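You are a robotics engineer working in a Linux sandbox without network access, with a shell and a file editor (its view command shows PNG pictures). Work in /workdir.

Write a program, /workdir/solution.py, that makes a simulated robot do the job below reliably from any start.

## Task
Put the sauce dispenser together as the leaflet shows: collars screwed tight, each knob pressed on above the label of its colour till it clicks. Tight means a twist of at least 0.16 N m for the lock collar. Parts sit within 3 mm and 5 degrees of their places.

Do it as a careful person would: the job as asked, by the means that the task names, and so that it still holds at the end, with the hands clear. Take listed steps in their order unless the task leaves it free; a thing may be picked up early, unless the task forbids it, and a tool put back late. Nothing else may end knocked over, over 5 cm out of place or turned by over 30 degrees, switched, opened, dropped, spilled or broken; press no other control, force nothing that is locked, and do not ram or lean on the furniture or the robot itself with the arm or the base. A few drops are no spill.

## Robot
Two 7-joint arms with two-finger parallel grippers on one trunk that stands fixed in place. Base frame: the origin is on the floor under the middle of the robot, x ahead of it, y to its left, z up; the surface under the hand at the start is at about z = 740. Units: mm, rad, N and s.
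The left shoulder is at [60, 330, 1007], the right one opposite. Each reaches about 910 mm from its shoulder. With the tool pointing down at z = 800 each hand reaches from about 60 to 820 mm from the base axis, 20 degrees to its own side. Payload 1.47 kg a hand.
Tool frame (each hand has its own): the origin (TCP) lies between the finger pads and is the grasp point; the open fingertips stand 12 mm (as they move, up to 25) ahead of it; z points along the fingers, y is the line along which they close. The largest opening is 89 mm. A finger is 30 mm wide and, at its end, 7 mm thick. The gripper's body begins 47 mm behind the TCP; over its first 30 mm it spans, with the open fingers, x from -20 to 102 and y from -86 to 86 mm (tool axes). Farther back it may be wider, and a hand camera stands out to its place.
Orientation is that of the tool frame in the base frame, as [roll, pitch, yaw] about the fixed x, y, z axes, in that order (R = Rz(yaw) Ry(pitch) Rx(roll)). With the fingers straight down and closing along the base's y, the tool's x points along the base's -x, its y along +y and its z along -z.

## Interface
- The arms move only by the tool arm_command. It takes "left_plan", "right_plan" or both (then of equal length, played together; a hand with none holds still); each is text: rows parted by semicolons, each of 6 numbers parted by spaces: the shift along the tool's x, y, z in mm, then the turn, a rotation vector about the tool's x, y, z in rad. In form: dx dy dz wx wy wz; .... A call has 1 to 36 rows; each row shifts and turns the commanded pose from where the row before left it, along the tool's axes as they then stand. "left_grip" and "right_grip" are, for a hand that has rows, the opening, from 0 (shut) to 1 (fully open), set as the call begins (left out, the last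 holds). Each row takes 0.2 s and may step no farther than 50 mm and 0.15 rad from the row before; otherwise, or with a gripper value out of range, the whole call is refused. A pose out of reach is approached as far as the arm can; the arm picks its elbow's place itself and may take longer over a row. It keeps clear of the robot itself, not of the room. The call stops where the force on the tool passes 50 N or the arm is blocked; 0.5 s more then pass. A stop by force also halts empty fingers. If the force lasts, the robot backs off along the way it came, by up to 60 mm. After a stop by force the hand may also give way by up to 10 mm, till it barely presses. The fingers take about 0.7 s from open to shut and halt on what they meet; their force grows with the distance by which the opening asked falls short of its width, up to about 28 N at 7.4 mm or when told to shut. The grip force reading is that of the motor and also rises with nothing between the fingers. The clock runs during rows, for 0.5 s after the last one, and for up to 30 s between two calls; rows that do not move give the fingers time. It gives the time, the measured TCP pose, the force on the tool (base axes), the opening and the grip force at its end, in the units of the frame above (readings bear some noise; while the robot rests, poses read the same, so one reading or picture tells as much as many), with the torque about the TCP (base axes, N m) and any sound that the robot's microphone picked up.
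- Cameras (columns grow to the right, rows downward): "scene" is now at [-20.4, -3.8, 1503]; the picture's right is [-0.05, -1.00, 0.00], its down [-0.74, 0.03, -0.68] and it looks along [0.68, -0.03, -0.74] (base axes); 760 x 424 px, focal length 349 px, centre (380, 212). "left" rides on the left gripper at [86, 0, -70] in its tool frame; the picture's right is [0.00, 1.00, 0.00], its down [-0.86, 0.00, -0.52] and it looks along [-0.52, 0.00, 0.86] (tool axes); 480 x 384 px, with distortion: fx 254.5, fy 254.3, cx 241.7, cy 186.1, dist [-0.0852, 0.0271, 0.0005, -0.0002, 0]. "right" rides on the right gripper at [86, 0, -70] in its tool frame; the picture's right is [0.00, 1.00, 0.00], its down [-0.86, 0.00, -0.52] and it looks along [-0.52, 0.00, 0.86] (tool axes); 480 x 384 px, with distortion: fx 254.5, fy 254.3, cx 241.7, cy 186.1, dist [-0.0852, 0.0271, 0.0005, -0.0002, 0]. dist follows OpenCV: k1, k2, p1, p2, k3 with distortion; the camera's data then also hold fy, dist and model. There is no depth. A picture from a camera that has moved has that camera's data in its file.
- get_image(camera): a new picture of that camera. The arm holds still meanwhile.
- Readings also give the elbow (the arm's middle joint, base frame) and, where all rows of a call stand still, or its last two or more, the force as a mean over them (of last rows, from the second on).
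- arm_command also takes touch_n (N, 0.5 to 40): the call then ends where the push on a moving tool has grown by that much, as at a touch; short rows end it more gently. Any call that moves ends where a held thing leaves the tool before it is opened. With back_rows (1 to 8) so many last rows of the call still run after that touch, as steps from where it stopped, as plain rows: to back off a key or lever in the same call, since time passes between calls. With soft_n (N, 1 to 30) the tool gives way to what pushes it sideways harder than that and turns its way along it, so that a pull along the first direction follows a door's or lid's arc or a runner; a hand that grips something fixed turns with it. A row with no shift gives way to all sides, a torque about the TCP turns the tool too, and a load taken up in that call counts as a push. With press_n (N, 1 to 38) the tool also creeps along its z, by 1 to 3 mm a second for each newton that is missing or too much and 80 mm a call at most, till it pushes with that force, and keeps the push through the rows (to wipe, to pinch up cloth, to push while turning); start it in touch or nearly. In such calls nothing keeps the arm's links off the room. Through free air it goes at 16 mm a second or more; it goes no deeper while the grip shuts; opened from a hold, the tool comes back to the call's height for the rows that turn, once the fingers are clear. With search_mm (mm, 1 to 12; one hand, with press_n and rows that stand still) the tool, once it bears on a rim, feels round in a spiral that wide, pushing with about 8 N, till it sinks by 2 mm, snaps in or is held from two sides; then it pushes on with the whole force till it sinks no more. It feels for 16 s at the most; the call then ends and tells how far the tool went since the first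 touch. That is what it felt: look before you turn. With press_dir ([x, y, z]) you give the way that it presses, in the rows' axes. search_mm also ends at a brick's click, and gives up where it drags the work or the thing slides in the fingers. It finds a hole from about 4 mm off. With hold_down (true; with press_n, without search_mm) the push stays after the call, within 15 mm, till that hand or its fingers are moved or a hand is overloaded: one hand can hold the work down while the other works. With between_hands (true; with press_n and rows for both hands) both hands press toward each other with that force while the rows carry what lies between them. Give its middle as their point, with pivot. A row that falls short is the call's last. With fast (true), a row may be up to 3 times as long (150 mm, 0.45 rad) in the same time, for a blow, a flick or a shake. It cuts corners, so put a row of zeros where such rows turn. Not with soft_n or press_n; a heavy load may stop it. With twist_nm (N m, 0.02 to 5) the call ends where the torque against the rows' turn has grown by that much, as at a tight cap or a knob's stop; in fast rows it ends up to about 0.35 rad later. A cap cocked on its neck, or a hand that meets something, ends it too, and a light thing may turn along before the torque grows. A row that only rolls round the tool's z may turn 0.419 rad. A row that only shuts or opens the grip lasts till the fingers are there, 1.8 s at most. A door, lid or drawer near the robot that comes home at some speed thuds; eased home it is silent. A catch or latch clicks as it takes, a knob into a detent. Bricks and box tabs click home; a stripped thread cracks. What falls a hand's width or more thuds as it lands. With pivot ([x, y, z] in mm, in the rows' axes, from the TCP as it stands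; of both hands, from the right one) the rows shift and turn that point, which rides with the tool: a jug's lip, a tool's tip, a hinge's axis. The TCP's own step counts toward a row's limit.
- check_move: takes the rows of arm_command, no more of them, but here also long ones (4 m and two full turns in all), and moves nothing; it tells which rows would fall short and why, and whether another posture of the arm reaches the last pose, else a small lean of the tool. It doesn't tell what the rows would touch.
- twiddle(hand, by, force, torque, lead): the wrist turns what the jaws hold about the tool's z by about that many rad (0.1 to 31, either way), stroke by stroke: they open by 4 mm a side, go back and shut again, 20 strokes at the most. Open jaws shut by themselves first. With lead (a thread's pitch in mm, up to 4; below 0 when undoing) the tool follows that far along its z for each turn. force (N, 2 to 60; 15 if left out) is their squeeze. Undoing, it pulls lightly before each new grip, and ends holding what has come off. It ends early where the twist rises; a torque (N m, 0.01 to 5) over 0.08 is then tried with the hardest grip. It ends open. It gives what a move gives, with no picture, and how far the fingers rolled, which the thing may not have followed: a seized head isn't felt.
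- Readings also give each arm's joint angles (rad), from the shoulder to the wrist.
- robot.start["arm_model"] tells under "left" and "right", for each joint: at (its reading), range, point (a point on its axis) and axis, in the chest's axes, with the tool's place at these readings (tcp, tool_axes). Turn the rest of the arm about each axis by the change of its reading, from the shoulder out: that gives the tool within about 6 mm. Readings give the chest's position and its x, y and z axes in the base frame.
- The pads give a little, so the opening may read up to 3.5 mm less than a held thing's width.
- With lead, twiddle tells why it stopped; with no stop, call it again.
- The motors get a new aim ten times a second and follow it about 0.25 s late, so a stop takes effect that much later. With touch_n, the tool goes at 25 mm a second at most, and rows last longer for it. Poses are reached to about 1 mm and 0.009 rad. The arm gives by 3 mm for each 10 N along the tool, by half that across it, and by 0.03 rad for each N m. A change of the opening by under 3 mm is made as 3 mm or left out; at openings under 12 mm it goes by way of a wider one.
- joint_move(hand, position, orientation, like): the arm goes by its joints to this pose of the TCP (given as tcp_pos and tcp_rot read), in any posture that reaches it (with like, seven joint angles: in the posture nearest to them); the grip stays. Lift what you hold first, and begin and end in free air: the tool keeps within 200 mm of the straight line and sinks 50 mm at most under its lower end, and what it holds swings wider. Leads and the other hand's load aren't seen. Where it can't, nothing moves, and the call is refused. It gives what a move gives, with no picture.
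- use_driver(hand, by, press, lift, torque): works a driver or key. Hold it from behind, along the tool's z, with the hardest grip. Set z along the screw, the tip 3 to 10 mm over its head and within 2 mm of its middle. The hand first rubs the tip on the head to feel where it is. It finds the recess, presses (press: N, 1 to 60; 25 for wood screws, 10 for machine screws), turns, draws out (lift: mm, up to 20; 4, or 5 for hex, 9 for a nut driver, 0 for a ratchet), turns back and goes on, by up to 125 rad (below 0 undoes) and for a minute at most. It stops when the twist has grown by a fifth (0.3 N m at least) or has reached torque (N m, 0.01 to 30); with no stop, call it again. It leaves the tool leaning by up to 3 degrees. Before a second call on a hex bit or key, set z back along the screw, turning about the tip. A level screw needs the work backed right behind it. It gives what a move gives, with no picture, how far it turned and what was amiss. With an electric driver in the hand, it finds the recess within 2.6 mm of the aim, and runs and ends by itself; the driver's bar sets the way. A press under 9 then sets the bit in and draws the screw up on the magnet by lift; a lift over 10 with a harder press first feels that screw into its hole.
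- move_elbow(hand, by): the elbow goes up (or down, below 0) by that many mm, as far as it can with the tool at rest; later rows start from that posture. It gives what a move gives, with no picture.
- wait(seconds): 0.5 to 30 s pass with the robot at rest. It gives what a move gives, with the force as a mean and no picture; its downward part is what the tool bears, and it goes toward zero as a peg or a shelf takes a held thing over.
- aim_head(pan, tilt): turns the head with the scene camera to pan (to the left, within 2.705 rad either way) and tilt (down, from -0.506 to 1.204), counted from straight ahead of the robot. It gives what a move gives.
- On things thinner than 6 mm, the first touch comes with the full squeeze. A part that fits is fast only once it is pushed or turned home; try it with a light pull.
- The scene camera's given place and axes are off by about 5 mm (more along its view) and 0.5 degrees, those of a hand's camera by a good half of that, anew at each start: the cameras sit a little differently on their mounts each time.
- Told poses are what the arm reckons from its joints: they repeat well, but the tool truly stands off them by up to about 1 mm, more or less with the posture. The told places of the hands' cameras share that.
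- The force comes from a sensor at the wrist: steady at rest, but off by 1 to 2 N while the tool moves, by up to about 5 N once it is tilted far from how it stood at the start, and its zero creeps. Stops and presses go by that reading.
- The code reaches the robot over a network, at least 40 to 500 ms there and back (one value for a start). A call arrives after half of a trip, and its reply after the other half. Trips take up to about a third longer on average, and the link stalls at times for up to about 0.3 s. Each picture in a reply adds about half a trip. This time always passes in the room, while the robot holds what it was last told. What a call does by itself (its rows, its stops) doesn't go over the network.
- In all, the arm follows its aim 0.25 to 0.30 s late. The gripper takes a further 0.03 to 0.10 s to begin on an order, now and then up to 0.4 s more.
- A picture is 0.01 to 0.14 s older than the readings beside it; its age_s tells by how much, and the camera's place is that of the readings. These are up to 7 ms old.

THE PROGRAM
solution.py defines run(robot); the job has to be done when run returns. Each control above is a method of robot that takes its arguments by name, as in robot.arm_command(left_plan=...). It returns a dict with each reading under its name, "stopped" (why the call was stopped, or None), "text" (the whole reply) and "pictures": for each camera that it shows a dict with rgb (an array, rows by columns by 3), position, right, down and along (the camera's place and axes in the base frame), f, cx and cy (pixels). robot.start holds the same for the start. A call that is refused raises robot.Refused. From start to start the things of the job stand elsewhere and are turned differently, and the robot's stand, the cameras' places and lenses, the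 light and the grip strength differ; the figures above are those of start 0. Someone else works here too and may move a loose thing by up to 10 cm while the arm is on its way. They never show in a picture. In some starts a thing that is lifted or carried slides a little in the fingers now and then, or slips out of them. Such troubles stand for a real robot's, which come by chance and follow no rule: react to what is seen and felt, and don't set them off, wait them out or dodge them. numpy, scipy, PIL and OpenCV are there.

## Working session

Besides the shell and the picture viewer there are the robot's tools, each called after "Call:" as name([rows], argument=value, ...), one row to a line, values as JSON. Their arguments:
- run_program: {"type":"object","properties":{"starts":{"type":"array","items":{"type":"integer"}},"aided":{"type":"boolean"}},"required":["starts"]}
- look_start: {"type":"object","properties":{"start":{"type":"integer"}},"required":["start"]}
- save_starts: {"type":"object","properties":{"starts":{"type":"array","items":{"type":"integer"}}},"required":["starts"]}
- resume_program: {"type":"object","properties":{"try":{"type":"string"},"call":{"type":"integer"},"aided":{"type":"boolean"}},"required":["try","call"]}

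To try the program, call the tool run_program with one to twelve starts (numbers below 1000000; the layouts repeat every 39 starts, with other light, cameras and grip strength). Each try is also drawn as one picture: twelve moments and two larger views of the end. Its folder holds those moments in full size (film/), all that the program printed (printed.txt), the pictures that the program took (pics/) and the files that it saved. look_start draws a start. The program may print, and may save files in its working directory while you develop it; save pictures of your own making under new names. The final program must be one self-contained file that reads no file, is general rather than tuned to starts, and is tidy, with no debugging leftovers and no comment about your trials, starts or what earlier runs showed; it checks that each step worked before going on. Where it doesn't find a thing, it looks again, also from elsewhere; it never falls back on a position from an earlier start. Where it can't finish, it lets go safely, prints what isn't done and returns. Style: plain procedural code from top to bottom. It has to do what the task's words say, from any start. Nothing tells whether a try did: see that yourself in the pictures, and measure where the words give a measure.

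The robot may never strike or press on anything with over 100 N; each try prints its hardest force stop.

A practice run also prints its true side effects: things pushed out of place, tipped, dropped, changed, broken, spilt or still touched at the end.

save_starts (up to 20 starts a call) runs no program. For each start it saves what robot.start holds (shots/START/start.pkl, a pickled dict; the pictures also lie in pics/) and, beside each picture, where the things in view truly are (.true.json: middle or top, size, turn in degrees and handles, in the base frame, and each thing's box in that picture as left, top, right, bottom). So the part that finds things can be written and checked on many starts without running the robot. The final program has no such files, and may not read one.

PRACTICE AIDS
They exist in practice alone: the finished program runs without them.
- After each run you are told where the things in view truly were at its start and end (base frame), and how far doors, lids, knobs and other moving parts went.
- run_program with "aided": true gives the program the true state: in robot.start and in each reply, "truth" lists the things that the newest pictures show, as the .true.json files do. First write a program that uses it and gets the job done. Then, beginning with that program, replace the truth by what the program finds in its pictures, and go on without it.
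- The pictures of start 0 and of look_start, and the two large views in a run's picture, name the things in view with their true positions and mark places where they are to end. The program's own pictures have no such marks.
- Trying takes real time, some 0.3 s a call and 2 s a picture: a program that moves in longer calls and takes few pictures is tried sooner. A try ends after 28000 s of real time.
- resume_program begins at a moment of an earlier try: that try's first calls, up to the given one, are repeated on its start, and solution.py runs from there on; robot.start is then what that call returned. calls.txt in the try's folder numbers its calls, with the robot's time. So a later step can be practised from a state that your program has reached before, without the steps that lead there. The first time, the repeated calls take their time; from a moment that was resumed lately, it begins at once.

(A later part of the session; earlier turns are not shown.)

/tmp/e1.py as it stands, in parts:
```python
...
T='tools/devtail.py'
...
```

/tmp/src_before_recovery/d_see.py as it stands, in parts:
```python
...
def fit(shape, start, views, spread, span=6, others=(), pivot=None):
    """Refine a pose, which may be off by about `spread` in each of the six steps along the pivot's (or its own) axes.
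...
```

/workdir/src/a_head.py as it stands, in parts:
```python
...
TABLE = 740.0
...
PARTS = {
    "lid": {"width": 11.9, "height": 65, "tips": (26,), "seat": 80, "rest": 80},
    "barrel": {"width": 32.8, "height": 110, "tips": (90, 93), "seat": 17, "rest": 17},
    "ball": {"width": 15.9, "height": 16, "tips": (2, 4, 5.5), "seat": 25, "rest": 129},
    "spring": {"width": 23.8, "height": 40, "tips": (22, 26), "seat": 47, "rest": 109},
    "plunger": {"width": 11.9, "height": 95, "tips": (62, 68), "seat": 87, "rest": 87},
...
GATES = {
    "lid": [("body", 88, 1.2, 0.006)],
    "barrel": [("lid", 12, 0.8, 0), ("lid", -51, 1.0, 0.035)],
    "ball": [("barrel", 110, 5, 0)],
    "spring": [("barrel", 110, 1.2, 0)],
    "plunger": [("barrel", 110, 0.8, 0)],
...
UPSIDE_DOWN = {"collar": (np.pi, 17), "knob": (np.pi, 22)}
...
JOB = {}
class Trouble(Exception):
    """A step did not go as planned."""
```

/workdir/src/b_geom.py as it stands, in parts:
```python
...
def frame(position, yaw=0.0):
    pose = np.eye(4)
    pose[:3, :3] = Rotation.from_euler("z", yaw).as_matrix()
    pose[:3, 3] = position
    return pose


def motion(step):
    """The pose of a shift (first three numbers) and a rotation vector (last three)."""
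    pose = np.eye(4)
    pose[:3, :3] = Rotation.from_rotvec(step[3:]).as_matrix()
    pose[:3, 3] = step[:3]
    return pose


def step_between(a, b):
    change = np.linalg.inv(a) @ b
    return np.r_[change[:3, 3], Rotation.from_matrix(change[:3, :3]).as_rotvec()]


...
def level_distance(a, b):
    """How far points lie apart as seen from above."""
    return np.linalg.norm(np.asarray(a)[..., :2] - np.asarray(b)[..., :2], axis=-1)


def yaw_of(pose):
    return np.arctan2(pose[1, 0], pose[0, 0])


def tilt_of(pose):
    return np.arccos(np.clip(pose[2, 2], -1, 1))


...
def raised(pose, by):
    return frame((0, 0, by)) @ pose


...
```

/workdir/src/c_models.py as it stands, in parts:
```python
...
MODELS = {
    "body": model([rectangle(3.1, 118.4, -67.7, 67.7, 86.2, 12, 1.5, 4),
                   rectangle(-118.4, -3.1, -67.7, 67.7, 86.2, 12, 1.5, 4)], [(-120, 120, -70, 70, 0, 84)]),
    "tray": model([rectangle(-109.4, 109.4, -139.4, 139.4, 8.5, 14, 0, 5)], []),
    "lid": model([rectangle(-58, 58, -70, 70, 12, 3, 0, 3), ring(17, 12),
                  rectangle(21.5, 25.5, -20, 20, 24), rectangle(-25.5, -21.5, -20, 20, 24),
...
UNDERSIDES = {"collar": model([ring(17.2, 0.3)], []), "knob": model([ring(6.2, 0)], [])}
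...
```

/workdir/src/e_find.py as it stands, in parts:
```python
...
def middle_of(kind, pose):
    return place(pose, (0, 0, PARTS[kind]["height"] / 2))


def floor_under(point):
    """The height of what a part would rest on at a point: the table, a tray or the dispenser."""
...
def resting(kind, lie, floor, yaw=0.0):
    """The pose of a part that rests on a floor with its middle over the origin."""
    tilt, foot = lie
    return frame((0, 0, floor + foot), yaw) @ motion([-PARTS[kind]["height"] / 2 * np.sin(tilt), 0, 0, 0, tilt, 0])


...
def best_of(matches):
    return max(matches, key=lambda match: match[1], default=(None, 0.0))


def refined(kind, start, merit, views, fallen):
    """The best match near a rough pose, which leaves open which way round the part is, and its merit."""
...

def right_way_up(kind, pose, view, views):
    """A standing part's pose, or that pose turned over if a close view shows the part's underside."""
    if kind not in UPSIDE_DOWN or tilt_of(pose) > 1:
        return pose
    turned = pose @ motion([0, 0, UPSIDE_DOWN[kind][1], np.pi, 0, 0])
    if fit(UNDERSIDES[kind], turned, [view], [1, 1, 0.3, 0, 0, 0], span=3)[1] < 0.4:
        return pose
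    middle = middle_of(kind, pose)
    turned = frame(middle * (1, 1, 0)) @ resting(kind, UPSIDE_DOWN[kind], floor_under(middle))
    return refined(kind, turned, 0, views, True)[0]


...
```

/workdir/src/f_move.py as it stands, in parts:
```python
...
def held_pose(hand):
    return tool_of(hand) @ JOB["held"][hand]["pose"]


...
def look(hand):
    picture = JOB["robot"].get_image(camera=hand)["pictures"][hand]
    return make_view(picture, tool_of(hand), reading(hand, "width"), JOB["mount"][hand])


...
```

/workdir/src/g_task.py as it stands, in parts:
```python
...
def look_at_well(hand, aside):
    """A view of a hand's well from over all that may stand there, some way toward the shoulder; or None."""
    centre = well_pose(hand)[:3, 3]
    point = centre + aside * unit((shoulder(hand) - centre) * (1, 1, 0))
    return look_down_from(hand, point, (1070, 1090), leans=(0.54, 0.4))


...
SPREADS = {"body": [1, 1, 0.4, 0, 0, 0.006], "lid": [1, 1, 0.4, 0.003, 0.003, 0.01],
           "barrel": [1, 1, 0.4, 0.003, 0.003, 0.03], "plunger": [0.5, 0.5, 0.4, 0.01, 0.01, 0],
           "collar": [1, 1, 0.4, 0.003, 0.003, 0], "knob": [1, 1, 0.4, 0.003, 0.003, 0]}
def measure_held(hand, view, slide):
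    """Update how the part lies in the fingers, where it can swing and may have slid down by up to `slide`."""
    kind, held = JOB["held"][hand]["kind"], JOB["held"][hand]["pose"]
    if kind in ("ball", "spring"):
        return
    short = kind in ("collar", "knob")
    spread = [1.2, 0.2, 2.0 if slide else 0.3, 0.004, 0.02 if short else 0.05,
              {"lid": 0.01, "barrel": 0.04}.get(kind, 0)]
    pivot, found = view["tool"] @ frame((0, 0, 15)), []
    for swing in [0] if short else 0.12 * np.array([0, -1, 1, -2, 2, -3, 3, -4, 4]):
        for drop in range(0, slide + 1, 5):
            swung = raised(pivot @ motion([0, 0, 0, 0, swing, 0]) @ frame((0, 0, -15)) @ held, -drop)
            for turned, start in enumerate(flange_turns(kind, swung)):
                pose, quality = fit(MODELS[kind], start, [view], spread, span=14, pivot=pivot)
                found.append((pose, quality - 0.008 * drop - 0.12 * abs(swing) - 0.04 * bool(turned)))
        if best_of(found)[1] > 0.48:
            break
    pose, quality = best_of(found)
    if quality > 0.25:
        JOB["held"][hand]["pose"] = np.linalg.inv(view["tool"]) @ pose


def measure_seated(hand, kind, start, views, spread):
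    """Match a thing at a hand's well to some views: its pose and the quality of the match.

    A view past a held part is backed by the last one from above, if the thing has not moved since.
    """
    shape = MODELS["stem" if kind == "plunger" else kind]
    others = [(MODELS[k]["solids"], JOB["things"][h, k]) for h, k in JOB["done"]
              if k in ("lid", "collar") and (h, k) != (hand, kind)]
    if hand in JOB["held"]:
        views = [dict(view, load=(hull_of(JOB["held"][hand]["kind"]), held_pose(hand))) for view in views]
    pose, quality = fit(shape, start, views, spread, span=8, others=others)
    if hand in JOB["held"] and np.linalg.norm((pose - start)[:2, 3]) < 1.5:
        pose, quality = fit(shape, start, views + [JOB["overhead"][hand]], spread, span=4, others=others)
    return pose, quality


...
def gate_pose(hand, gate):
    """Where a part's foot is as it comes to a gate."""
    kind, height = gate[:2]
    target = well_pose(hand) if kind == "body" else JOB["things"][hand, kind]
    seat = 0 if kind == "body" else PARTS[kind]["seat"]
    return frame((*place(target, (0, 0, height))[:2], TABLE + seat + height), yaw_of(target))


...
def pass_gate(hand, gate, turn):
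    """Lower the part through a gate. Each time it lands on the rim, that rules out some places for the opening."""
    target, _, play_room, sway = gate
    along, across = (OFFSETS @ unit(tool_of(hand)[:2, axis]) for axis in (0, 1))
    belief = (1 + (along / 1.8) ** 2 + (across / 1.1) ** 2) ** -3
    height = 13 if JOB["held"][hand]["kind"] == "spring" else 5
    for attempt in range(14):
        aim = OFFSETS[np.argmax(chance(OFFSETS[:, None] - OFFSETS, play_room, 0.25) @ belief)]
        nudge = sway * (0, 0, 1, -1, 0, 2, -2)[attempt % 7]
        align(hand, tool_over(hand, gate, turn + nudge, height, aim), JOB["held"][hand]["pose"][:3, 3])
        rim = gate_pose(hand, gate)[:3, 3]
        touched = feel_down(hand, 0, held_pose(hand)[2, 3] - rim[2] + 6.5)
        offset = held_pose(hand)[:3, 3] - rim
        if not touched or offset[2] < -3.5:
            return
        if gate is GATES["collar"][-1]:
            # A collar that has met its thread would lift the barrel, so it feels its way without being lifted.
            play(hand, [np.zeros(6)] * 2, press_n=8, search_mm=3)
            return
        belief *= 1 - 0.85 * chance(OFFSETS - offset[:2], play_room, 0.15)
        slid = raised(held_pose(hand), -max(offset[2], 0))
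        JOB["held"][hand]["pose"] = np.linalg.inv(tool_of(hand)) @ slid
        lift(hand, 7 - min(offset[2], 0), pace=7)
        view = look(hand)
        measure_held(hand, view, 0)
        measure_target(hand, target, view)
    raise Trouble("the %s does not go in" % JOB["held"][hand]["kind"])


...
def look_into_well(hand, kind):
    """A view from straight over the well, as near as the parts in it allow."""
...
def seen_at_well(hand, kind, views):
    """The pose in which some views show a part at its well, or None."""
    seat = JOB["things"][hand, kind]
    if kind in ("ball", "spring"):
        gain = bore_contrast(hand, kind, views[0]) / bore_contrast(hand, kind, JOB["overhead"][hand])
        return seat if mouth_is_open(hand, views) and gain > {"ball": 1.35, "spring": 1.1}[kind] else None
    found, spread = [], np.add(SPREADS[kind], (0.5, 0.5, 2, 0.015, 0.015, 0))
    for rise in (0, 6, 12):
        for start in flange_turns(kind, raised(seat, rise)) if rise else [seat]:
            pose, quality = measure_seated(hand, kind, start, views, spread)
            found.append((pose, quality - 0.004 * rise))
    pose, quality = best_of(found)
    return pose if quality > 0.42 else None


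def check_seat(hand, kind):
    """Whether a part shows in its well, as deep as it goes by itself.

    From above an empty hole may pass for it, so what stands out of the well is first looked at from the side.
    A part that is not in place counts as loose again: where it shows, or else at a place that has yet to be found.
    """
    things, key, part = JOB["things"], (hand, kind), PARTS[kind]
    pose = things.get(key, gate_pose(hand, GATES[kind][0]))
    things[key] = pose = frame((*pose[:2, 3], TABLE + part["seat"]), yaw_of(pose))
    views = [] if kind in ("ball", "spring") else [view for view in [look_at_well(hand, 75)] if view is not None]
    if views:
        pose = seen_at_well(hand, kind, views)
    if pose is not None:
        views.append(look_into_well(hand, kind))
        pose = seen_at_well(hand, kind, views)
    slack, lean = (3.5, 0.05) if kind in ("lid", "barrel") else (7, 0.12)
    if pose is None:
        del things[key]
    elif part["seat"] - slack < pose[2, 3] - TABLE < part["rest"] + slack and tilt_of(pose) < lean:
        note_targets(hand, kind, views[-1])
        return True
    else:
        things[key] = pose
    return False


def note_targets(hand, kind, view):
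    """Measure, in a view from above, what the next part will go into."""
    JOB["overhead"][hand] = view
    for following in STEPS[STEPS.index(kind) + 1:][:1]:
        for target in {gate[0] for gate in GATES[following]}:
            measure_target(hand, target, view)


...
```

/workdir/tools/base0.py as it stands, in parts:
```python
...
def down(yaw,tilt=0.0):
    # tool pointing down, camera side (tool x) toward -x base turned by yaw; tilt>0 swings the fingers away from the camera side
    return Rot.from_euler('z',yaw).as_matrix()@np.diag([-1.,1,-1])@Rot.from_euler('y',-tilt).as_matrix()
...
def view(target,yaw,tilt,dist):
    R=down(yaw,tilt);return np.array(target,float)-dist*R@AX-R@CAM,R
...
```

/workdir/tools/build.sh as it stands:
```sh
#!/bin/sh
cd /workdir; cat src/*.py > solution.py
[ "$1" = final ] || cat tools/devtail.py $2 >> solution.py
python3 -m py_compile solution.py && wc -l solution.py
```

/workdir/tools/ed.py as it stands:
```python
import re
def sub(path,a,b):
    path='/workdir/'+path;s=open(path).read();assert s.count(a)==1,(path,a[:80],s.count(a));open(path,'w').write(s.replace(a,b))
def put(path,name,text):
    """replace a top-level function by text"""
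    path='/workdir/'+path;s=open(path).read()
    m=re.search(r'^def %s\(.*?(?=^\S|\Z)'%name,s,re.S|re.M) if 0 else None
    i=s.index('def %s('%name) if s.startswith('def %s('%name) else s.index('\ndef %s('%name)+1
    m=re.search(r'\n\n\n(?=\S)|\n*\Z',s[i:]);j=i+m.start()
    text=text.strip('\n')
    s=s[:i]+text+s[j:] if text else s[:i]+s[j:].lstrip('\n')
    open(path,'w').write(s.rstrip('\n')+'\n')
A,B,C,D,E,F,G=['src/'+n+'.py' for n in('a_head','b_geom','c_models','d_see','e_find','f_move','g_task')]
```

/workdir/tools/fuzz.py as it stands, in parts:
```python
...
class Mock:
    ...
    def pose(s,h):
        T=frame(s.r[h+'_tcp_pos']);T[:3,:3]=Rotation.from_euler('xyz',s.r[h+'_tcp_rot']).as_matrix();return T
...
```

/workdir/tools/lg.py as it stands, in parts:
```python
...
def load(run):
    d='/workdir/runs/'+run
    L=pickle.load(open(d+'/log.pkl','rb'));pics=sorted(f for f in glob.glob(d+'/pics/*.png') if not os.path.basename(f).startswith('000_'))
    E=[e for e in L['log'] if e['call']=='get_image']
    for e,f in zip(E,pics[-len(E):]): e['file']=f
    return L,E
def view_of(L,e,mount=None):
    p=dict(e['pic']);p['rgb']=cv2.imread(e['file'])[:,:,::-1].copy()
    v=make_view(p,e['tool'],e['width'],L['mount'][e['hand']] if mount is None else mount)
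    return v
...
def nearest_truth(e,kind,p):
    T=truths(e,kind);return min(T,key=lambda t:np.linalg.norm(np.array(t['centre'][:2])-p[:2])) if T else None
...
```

```bash
cd /workdir; cat > /tmp/t1.py <<'E'
import sys;sys.argv=['x']
exec(open('tools/cover.py').read().split("if __name__=='__main__':\n    if")[0])
def lidtest(run,hand,ns=None):
    L,E=load(run)
    S=[e for e in E if e['stage'] and e['stage'][0]==('install',hand,'lid') and e['stage'][-1][0] in('look_at_well','look_into_well') and (hand,'lid') in e['things']][:2]
    if len(S)<2: return
    seat=S[0]['things'][hand,'lid'];V=[view_of(L,e) for e in S];t=nearest_truth(S[1],'lid',seat[:3,3])
    out=[]
    for vs in (V[:1],V):
        p,q=best_of(fit(MODELS['lid'],raised(seat,r),vs,np.add(SPREADS['lid'],(0.5, 0.5, 2, 0.015, 0.015, 0)),span=8) for r in (0,6,12))
        p2,q2=best_of(fit(MODELS['lid'],raised(seat,r),vs,[4,4,2.4,0.03,0.03,0.03],span=12) for r in (0,6,12))
        p3,q3=fit(MODELS['lid'],p2,vs,[2,2,2.4,0.02,0.02,0.02],span=8)
        out+=['| %.2f %.2f %.2f'%(q,q2,q3),step_between(seat,p3)[:3].round(1),'%.3f'%tilt_of(p3)]
    print(run,hand,*out,t and t.get('tilt'),flush=True)
lidtest('029_start118','right')
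for r in (117,118,120,121,122,124,125): lidtest('029_start%d'%r,'left')
E
python3 /tmp/t1.py &
cat > /tmp/t2.py <<'E'
import sys;sys.argv=['x']
exec(open('tools/cover.py').read().split("if __name__=='__main__':\n    if")[0])
res={}
for d in sorted(glob.glob('runs/02[89]_start*')):
    run=os.path.basename(d);L,E=load(run)
    for e in E:
        if e['held'] and e['held']['kind'] in UNDERSIDES and e['stage'][-1][0]=='approach':
            h=e['hand'];kind=e['held']['kind'];JOB['held']={h:dict(e['held'])};v=view_of(L,e)
            measure_held(h,v,10);pose=v['tool']@JOB['held'][h]['pose']
            turned = pose @ motion([0, 0, UPSIDE_DOWN[kind][1], np.pi, 0, 0])
            q0=fit(MODELS[kind],pose,[v],[.3,.2,.3,.004,.004,0],span=3)[1]
            q=fit(UNDERSIDES[kind], turned, [v], [1, 1, 0.3, 0, 0, 0], span=3)[1]
            t=nearest_truth(e,kind,pose[:3,3]);res.setdefault((kind,bool(t and t.get('tilt',0)>90)),[]).append((round(q,2),round(q0,2)))
for k,v in res.items(): print(k,len(v),sorted(v)[-12:],'low q0',sorted(x[1] for x in v)[:8])
E
python3 /tmp/t2.py; wait
```

```text
029_start118 right | 0.49 0.71 0.71 [-0.7 -8.8  3.8] 0.056 | 0.44 0.73 0.73 [-0.9 -8.8  3.8] 0.052 3
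029_start117 left | 0.84 0.84 0.84 [ 0.2 -0.1  0.1] 0.005 | 0.80 0.80 0.80 [ 0.1 -0.5  0.2] 0.006 0
029_start118 left | 0.85 0.85 0.85 [ 0.   0.2 -0. ] 0.004 | 0.81 0.81 0.81 [0.1 0.3 0.3] 0.001 0
029_start120 left | 0.79 0.79 0.79 [ 0.1 -0.7 -0. ] 0.005 | 0.79 0.79 0.79 [-0.  -0.6  0.1] 0.001 0
029_start121 left | 0.85 0.85 0.85 [-0.  -0.6  0.3] 0.009 | 0.83 0.83 0.82 [-0.2 -0.6  0.2] 0.007 0
029_start122 left | 0.61 0.62 0.62 [0.5 0.8 4.2] 0.054 | 0.67 0.67 0.67 [ 0.4 -0.3  1.2] 0.004 0
029_start124 left | 0.86 0.86 0.86 [-0.5 -0.2 -0. ] 0.007 | 0.83 0.83 0.83 [-0.2 -0.1  0.3] 0.002 0
029_start125 left | 0.79 0.79 0.79 [ 0.6 -0.8  0.3] 0.011 | 0.78 0.78 0.78 [ 0.6 -0.9  0.6] 0.004 0
('collar', False) 41 [(0.07, 0.62), (0.07, 0.83), (0.07, 0.86), (0.08, 0.63), (0.08, 0.64), (0.08, 0.69), (0.08, 0.7), (0.08, 0.72), (0.11, 0.84), (0.12, 0.84), (0.13, 0.85), (0.14, 0.75)] low q0 [0.57, 0.58, 0.6, 0.61, 0.61, 0.62, 0.62, 0.62]
('knob', False) 40 [(0.14, 0.68), (0.15, 0.65), (0.16, 0.69), (0.16, 0.73), (0.16, 0.76), (0.17, 0.67), (0.18, 0.69), (0.19, 0.73), (0.22, 0.66), (0.22, 0.71), (0.22, 0.74), (0.25, 0.76)] low q0 [0.59, 0.61, 0.62, 0.63, 0.63, 0.63, 0.63, 0.64]
('collar', True) 2 [(0.17, 0.27), (0.73, 0.61)] low q0 [0.27, 0.61]
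```

```bash
cd /workdir; cat > /tmp/e.py <<'E'
exec(open('tools/ed.py').read())
put(E,'right_way_up','''
def turned_over(kind, pose):
    return pose @ motion([0, 0, UPSIDE_DOWN[kind][1], np.pi, 0, 0])


def shows_underside(kind, pose, view):
    """Whether a part that is taken to stand upright shows in a close view that it is upside down."""
    if kind not in UPSIDE_DOWN or tilt_of(pose) > 1:
        return False
    return fit(UNDERSIDES[kind], turned_over(kind, pose), [view], [1, 1, 0.3, 0, 0, 0], span=3)[1] > 0.4


def right_way_up(kind, pose, view, views):
    """A standing part's pose, or that pose turned over if a close view shows the part's underside."""
    if not shows_underside(kind, pose, view):
        return pose
    middle = middle_of(kind, pose)
    turned = frame(middle * (1, 1, 0)) @ resting(kind, UPSIDE_DOWN[kind], floor_under(middle))
    return refined(kind, turned, 0, views, True)[0]
''')
sub(G,'''    """Update how the part lies in the fingers, where it can swing and may have slid down by up to `slide`."""
    kind, held = JOB["held"][hand]["kind"], JOB["held"][hand]["pose"]
    if kind in ("ball", "spring"):
        return
''','''    """Update how the part lies in the fingers, where it can swing and may have slid down by up to `slide`.

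    Returns the quality of the match.
    """
    kind, held = JOB["held"][hand]["kind"], JOB["held"][hand]["pose"]
    if kind in ("ball", "spring"):
        return 0.0
''')
sub(G,'''        JOB["held"][hand]["pose"] = np.linalg.inv(view["tool"]) @ pose

''','''        JOB["held"][hand]["pose"] = np.linalg.inv(view["tool"]) @ pose
    return quality


def check_hold(hand, view):
    """Measure the held part. A collar or knob may turn out to have been taken up askew or the wrong way up."""
    held, quality = JOB["held"][hand], measure_held(hand, view, 10)
    if shows_underside(held["kind"], held_pose(hand), view):
        held["pose"] = turned_over(held["kind"], held["pose"])
        raise Trouble("the %s is upside down" % held["kind"])
    if held["kind"] in UPSIDE_DOWN and quality < 0.35:
        raise Trouble("the %s lies askew in the fingers" % held["kind"])

''')
sub(G,'''        view = look(hand)
        measure_held(hand, view, 10)
        if measure_target''','''        view = look(hand)
        check_hold(hand, view)
        if measure_target''')
sub(G,'''    pose, quality = fit(shape, start, views, spread, span=8, others=others)
''','''    pose, quality = fit(shape, start, views, spread, span=max(8, 3 * spread[0]), others=others)
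''')
sub(G,'''    found, spread = [], np.add(SPREADS[kind], (0.5, 0.5, 2, 0.015, 0.015, 0))
''','''    extra = (3, 3, 2, 0.027, 0.027, 0.02) if kind == "lid" else (0.5, 0.5, 2, 0.015, 0.015, 0)
    found, spread = [], np.add(SPREADS[kind], extra)
''')
put(G,'check_seat','''
def is_seated(kind, pose, seat):
    slack, lean = (3.5, 0.05) if kind in ("lid", "barrel") else (7, 0.12)
    deep = PARTS[kind]["seat"] - slack < pose[2, 3] - TABLE < PARTS[kind]["rest"] + slack
    return deep and tilt_of(pose) < lean and level_distance(pose[:3, 3], seat[:3, 3]) < 5


def check_seat(hand, kind):
    """Whether a part shows in its well, as deep as it goes by itself.

    From above an empty hole may pass for it, so what stands out of the well is first looked at from the side.
    A part that is not in place counts as loose again: where it shows, or else at a place that has yet to be found.
    """
    things, key, gate = JOB["things"], (hand, kind), gate_pose(hand, GATES[kind][0])
    pose = things.get(key, gate)
    things[key] = pose = frame((*pose[:2, 3], TABLE + PARTS[kind]["seat"]), yaw_of(pose))
    views = [] if kind in ("ball", "spring") else [view for view in [look_at_well(hand, 75)] if view is not None]
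    if views:
        pose = seen_at_well(hand, kind, views)
    if pose is not None:
        views.append(look_into_well(hand, kind))
        pose = seen_at_well(hand, kind, views)
    if pose is None:
        del things[key]
    elif shows_underside(kind, pose, views[-1]):
        things[key] = turned_over(kind, pose)
    elif is_seated(kind, pose, gate):
        note_targets(hand, kind, views[-1])
        return True
    else:
        things[key] = pose
    return False
''')
E
python3 /tmp/e.py; tools/build.sh final; cat > /tmp/t3.py <<'E'
import sys;sys.argv=['x']
exec(open('tools/cover.py').read().split("if __name__=='__main__':\n    if")[0])
import re
# offsets of accepted seats from their gates
res={}
for d in sorted(glob.glob('runs/02[89]_start*')):
    run=os.path.basename(d);L,E=load(run)
    for e in E:
        if e['stage'] and e['stage'][-1][0]=='look_into_well' and e['stage'][0][0]=='install':
            _,h,k=e['stage'][0];T=e['things']
            if (h,k) not in T or k in('ball','spring'): continue
            if k=='lid':
                o=min(level_distance((T['','body']@frame((x,0,0)))[:3,3],T[h,k][:3,3]) for x in(-60,60))
            else:
                JOB['things']=T;o=level_distance(gate_pose(h,GATES[k][0])[:3,3],T[h,k][:3,3])
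            res.setdefault(k,[]).append(round(float(o),1))
for k,v in res.items(): print(k,len(v),sorted(v)[-10:])
E
python3 /tmp/t3.py
```

```text
2037 solution.py
lid 54 [0.8, 1.0, 1.1, 1.3, 1.3, 2.0, 2.0, 3.2, 3.7, 4.1]
barrel 47 [0.7, 0.7, 0.7, 0.8, 0.9, 1.0, 1.0, 1.1, 1.2, 1.6]
plunger 43 [0.8, 0.8, 0.8, 0.9, 0.9, 0.9, 0.9, 1.0, 1.1, 1.1]
collar 46 [2.5, 2.7, 3.8, 3.9, 3.9, 3.9, 4.2, 4.3, 4.4, 4.7]
knob 1 [0.1]
```

```bash
cd /workdir; cat > /tmp/e.py <<'E'
exec(open('tools/ed.py').read())
sub(G,'''    things, key, gate = JOB["things"], (hand, kind), gate_pose(hand, GATES[kind][0])
    pose = things.get(key, gate)
    things[key] = pose = frame(''','''    things, key = JOB["things"], (hand, kind)
    pose = things.get(key, gate_pose(hand, GATES[kind][0]))
    things[key] = pose = seat = frame(''')
sub(G,'is_seated(kind, pose, gate)','is_seated(kind, pose, seat)')
E
python3 /tmp/e.py; tools/build.sh final; (python3 tools/alllay.py 0 > /tmp/a0.txt 2>&1 &) ; python3 tools/alllay.py 1 > /tmp/a1.txt 2>&1; sleep 20; cat /tmp/a0.txt /tmp/a1.txt | grep -v "True \[\]" | cut -c1-200
```

```text
2037 solution.py
029_start117 True ['laun miss 7', 'cane miss 6']
029_start119 True ['laun miss 6', 'cane miss 8']
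029_start121 True ['cane miss 18', 'laun miss 7']
029_start123 True ['cane miss 40', 'laun miss 7']
029_start125 True ['cane miss 8', 'laun miss 10']
029_start127 True ['cane miss 5', 'laun miss 6', 'r lid gap 8 lean 0.00']
028_start90 True ['cane miss 41', 'laun miss 7']
028_start92 True ['cane miss 6']
027_start55 True ['laun miss 5', 'cane miss 6']
025_start18 True ['laun miss 8', 'cane miss 6', 'r lid gap 2 lean 0.00', 'r collar gap 6 lean -0.00']
027_start59 True ['laun miss 6', 'cane miss 8', 'l lid gap 8 lean -0.00']
027_start61 True ['laun miss 7', 'cane miss 21']
025_start24 True ['cane miss 6', 'laun miss 7', 'l lid gap 7 lean 0.00']
026_start67 True ['cane miss 8', 'laun miss 7', 'r lid gap 7 lean -0.00']
026_start69 True ['laun miss 6', 'cane miss 8']
027_start71 True ['cane miss 5', 'laun miss 7', 'r lid gap 7 lean 0.00']
018_start34 True ['laun miss 7', 'cane miss 6']
029_start118 True ['cane miss 6']
029_start120 True ['laun miss 7', 'cane miss 6']
029_start122 True ['cane miss 8', 'laun miss 7']
029_start124 True ['cane miss 8', 'laun miss 7']
029_start126 True ['laun miss 7', 'cane miss 7']
029_start128 True ['cane miss 8']
024_start13 True ['laun miss 7', 'cane miss 6']
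025_start15 True ['cane miss 8', 'laun miss 7']
022_start17 True ['laun miss 6', 'cane miss 6']
028_start97 True ['laun miss 7', 'cane miss 6']
026_start60 True ['laun miss 5', 'cane miss 6', 'r lid gap 7 lean 0.00']
028_start101 True ['laun miss 7', 'cane miss 6', 'r knob gap 7 lean 0.00']
027_start64 True ['cane miss 6', 'r collar gap 8 lean 0.00', 'r knob gap 8 lean -0.08']
027_start66 True ['cane miss 57', 'laun miss 7']
028_start107 True ['cane miss 5', 'laun miss 7', 'r collar gap 7 lean 0.00']
026_start70 True ['laun miss 6', 'cane miss 6']
028_start111 True ['laun miss 8', 'cane miss 38']
027_start74 True ['laun miss 10', 'cane miss 5']
028_start115 True ['cane miss 8', 'laun miss 7']
```

```bash
cd /workdir; tools/build.sh final; (python3 tools/fuzz.py 1 100 2>&1 | tail -5 &) ; python3 tools/fuzz.py 2 100 2>&1 | tail -5; sleep 10; tools/build.sh dev
```

```text
2037 solution.py
2 10 409 11 ['Stopped: the collar of the yellow pump could not be fitted']
3 12 740 25 ['Stopped: the knob of the red pump could not be fitted']
2121 solution.py
```

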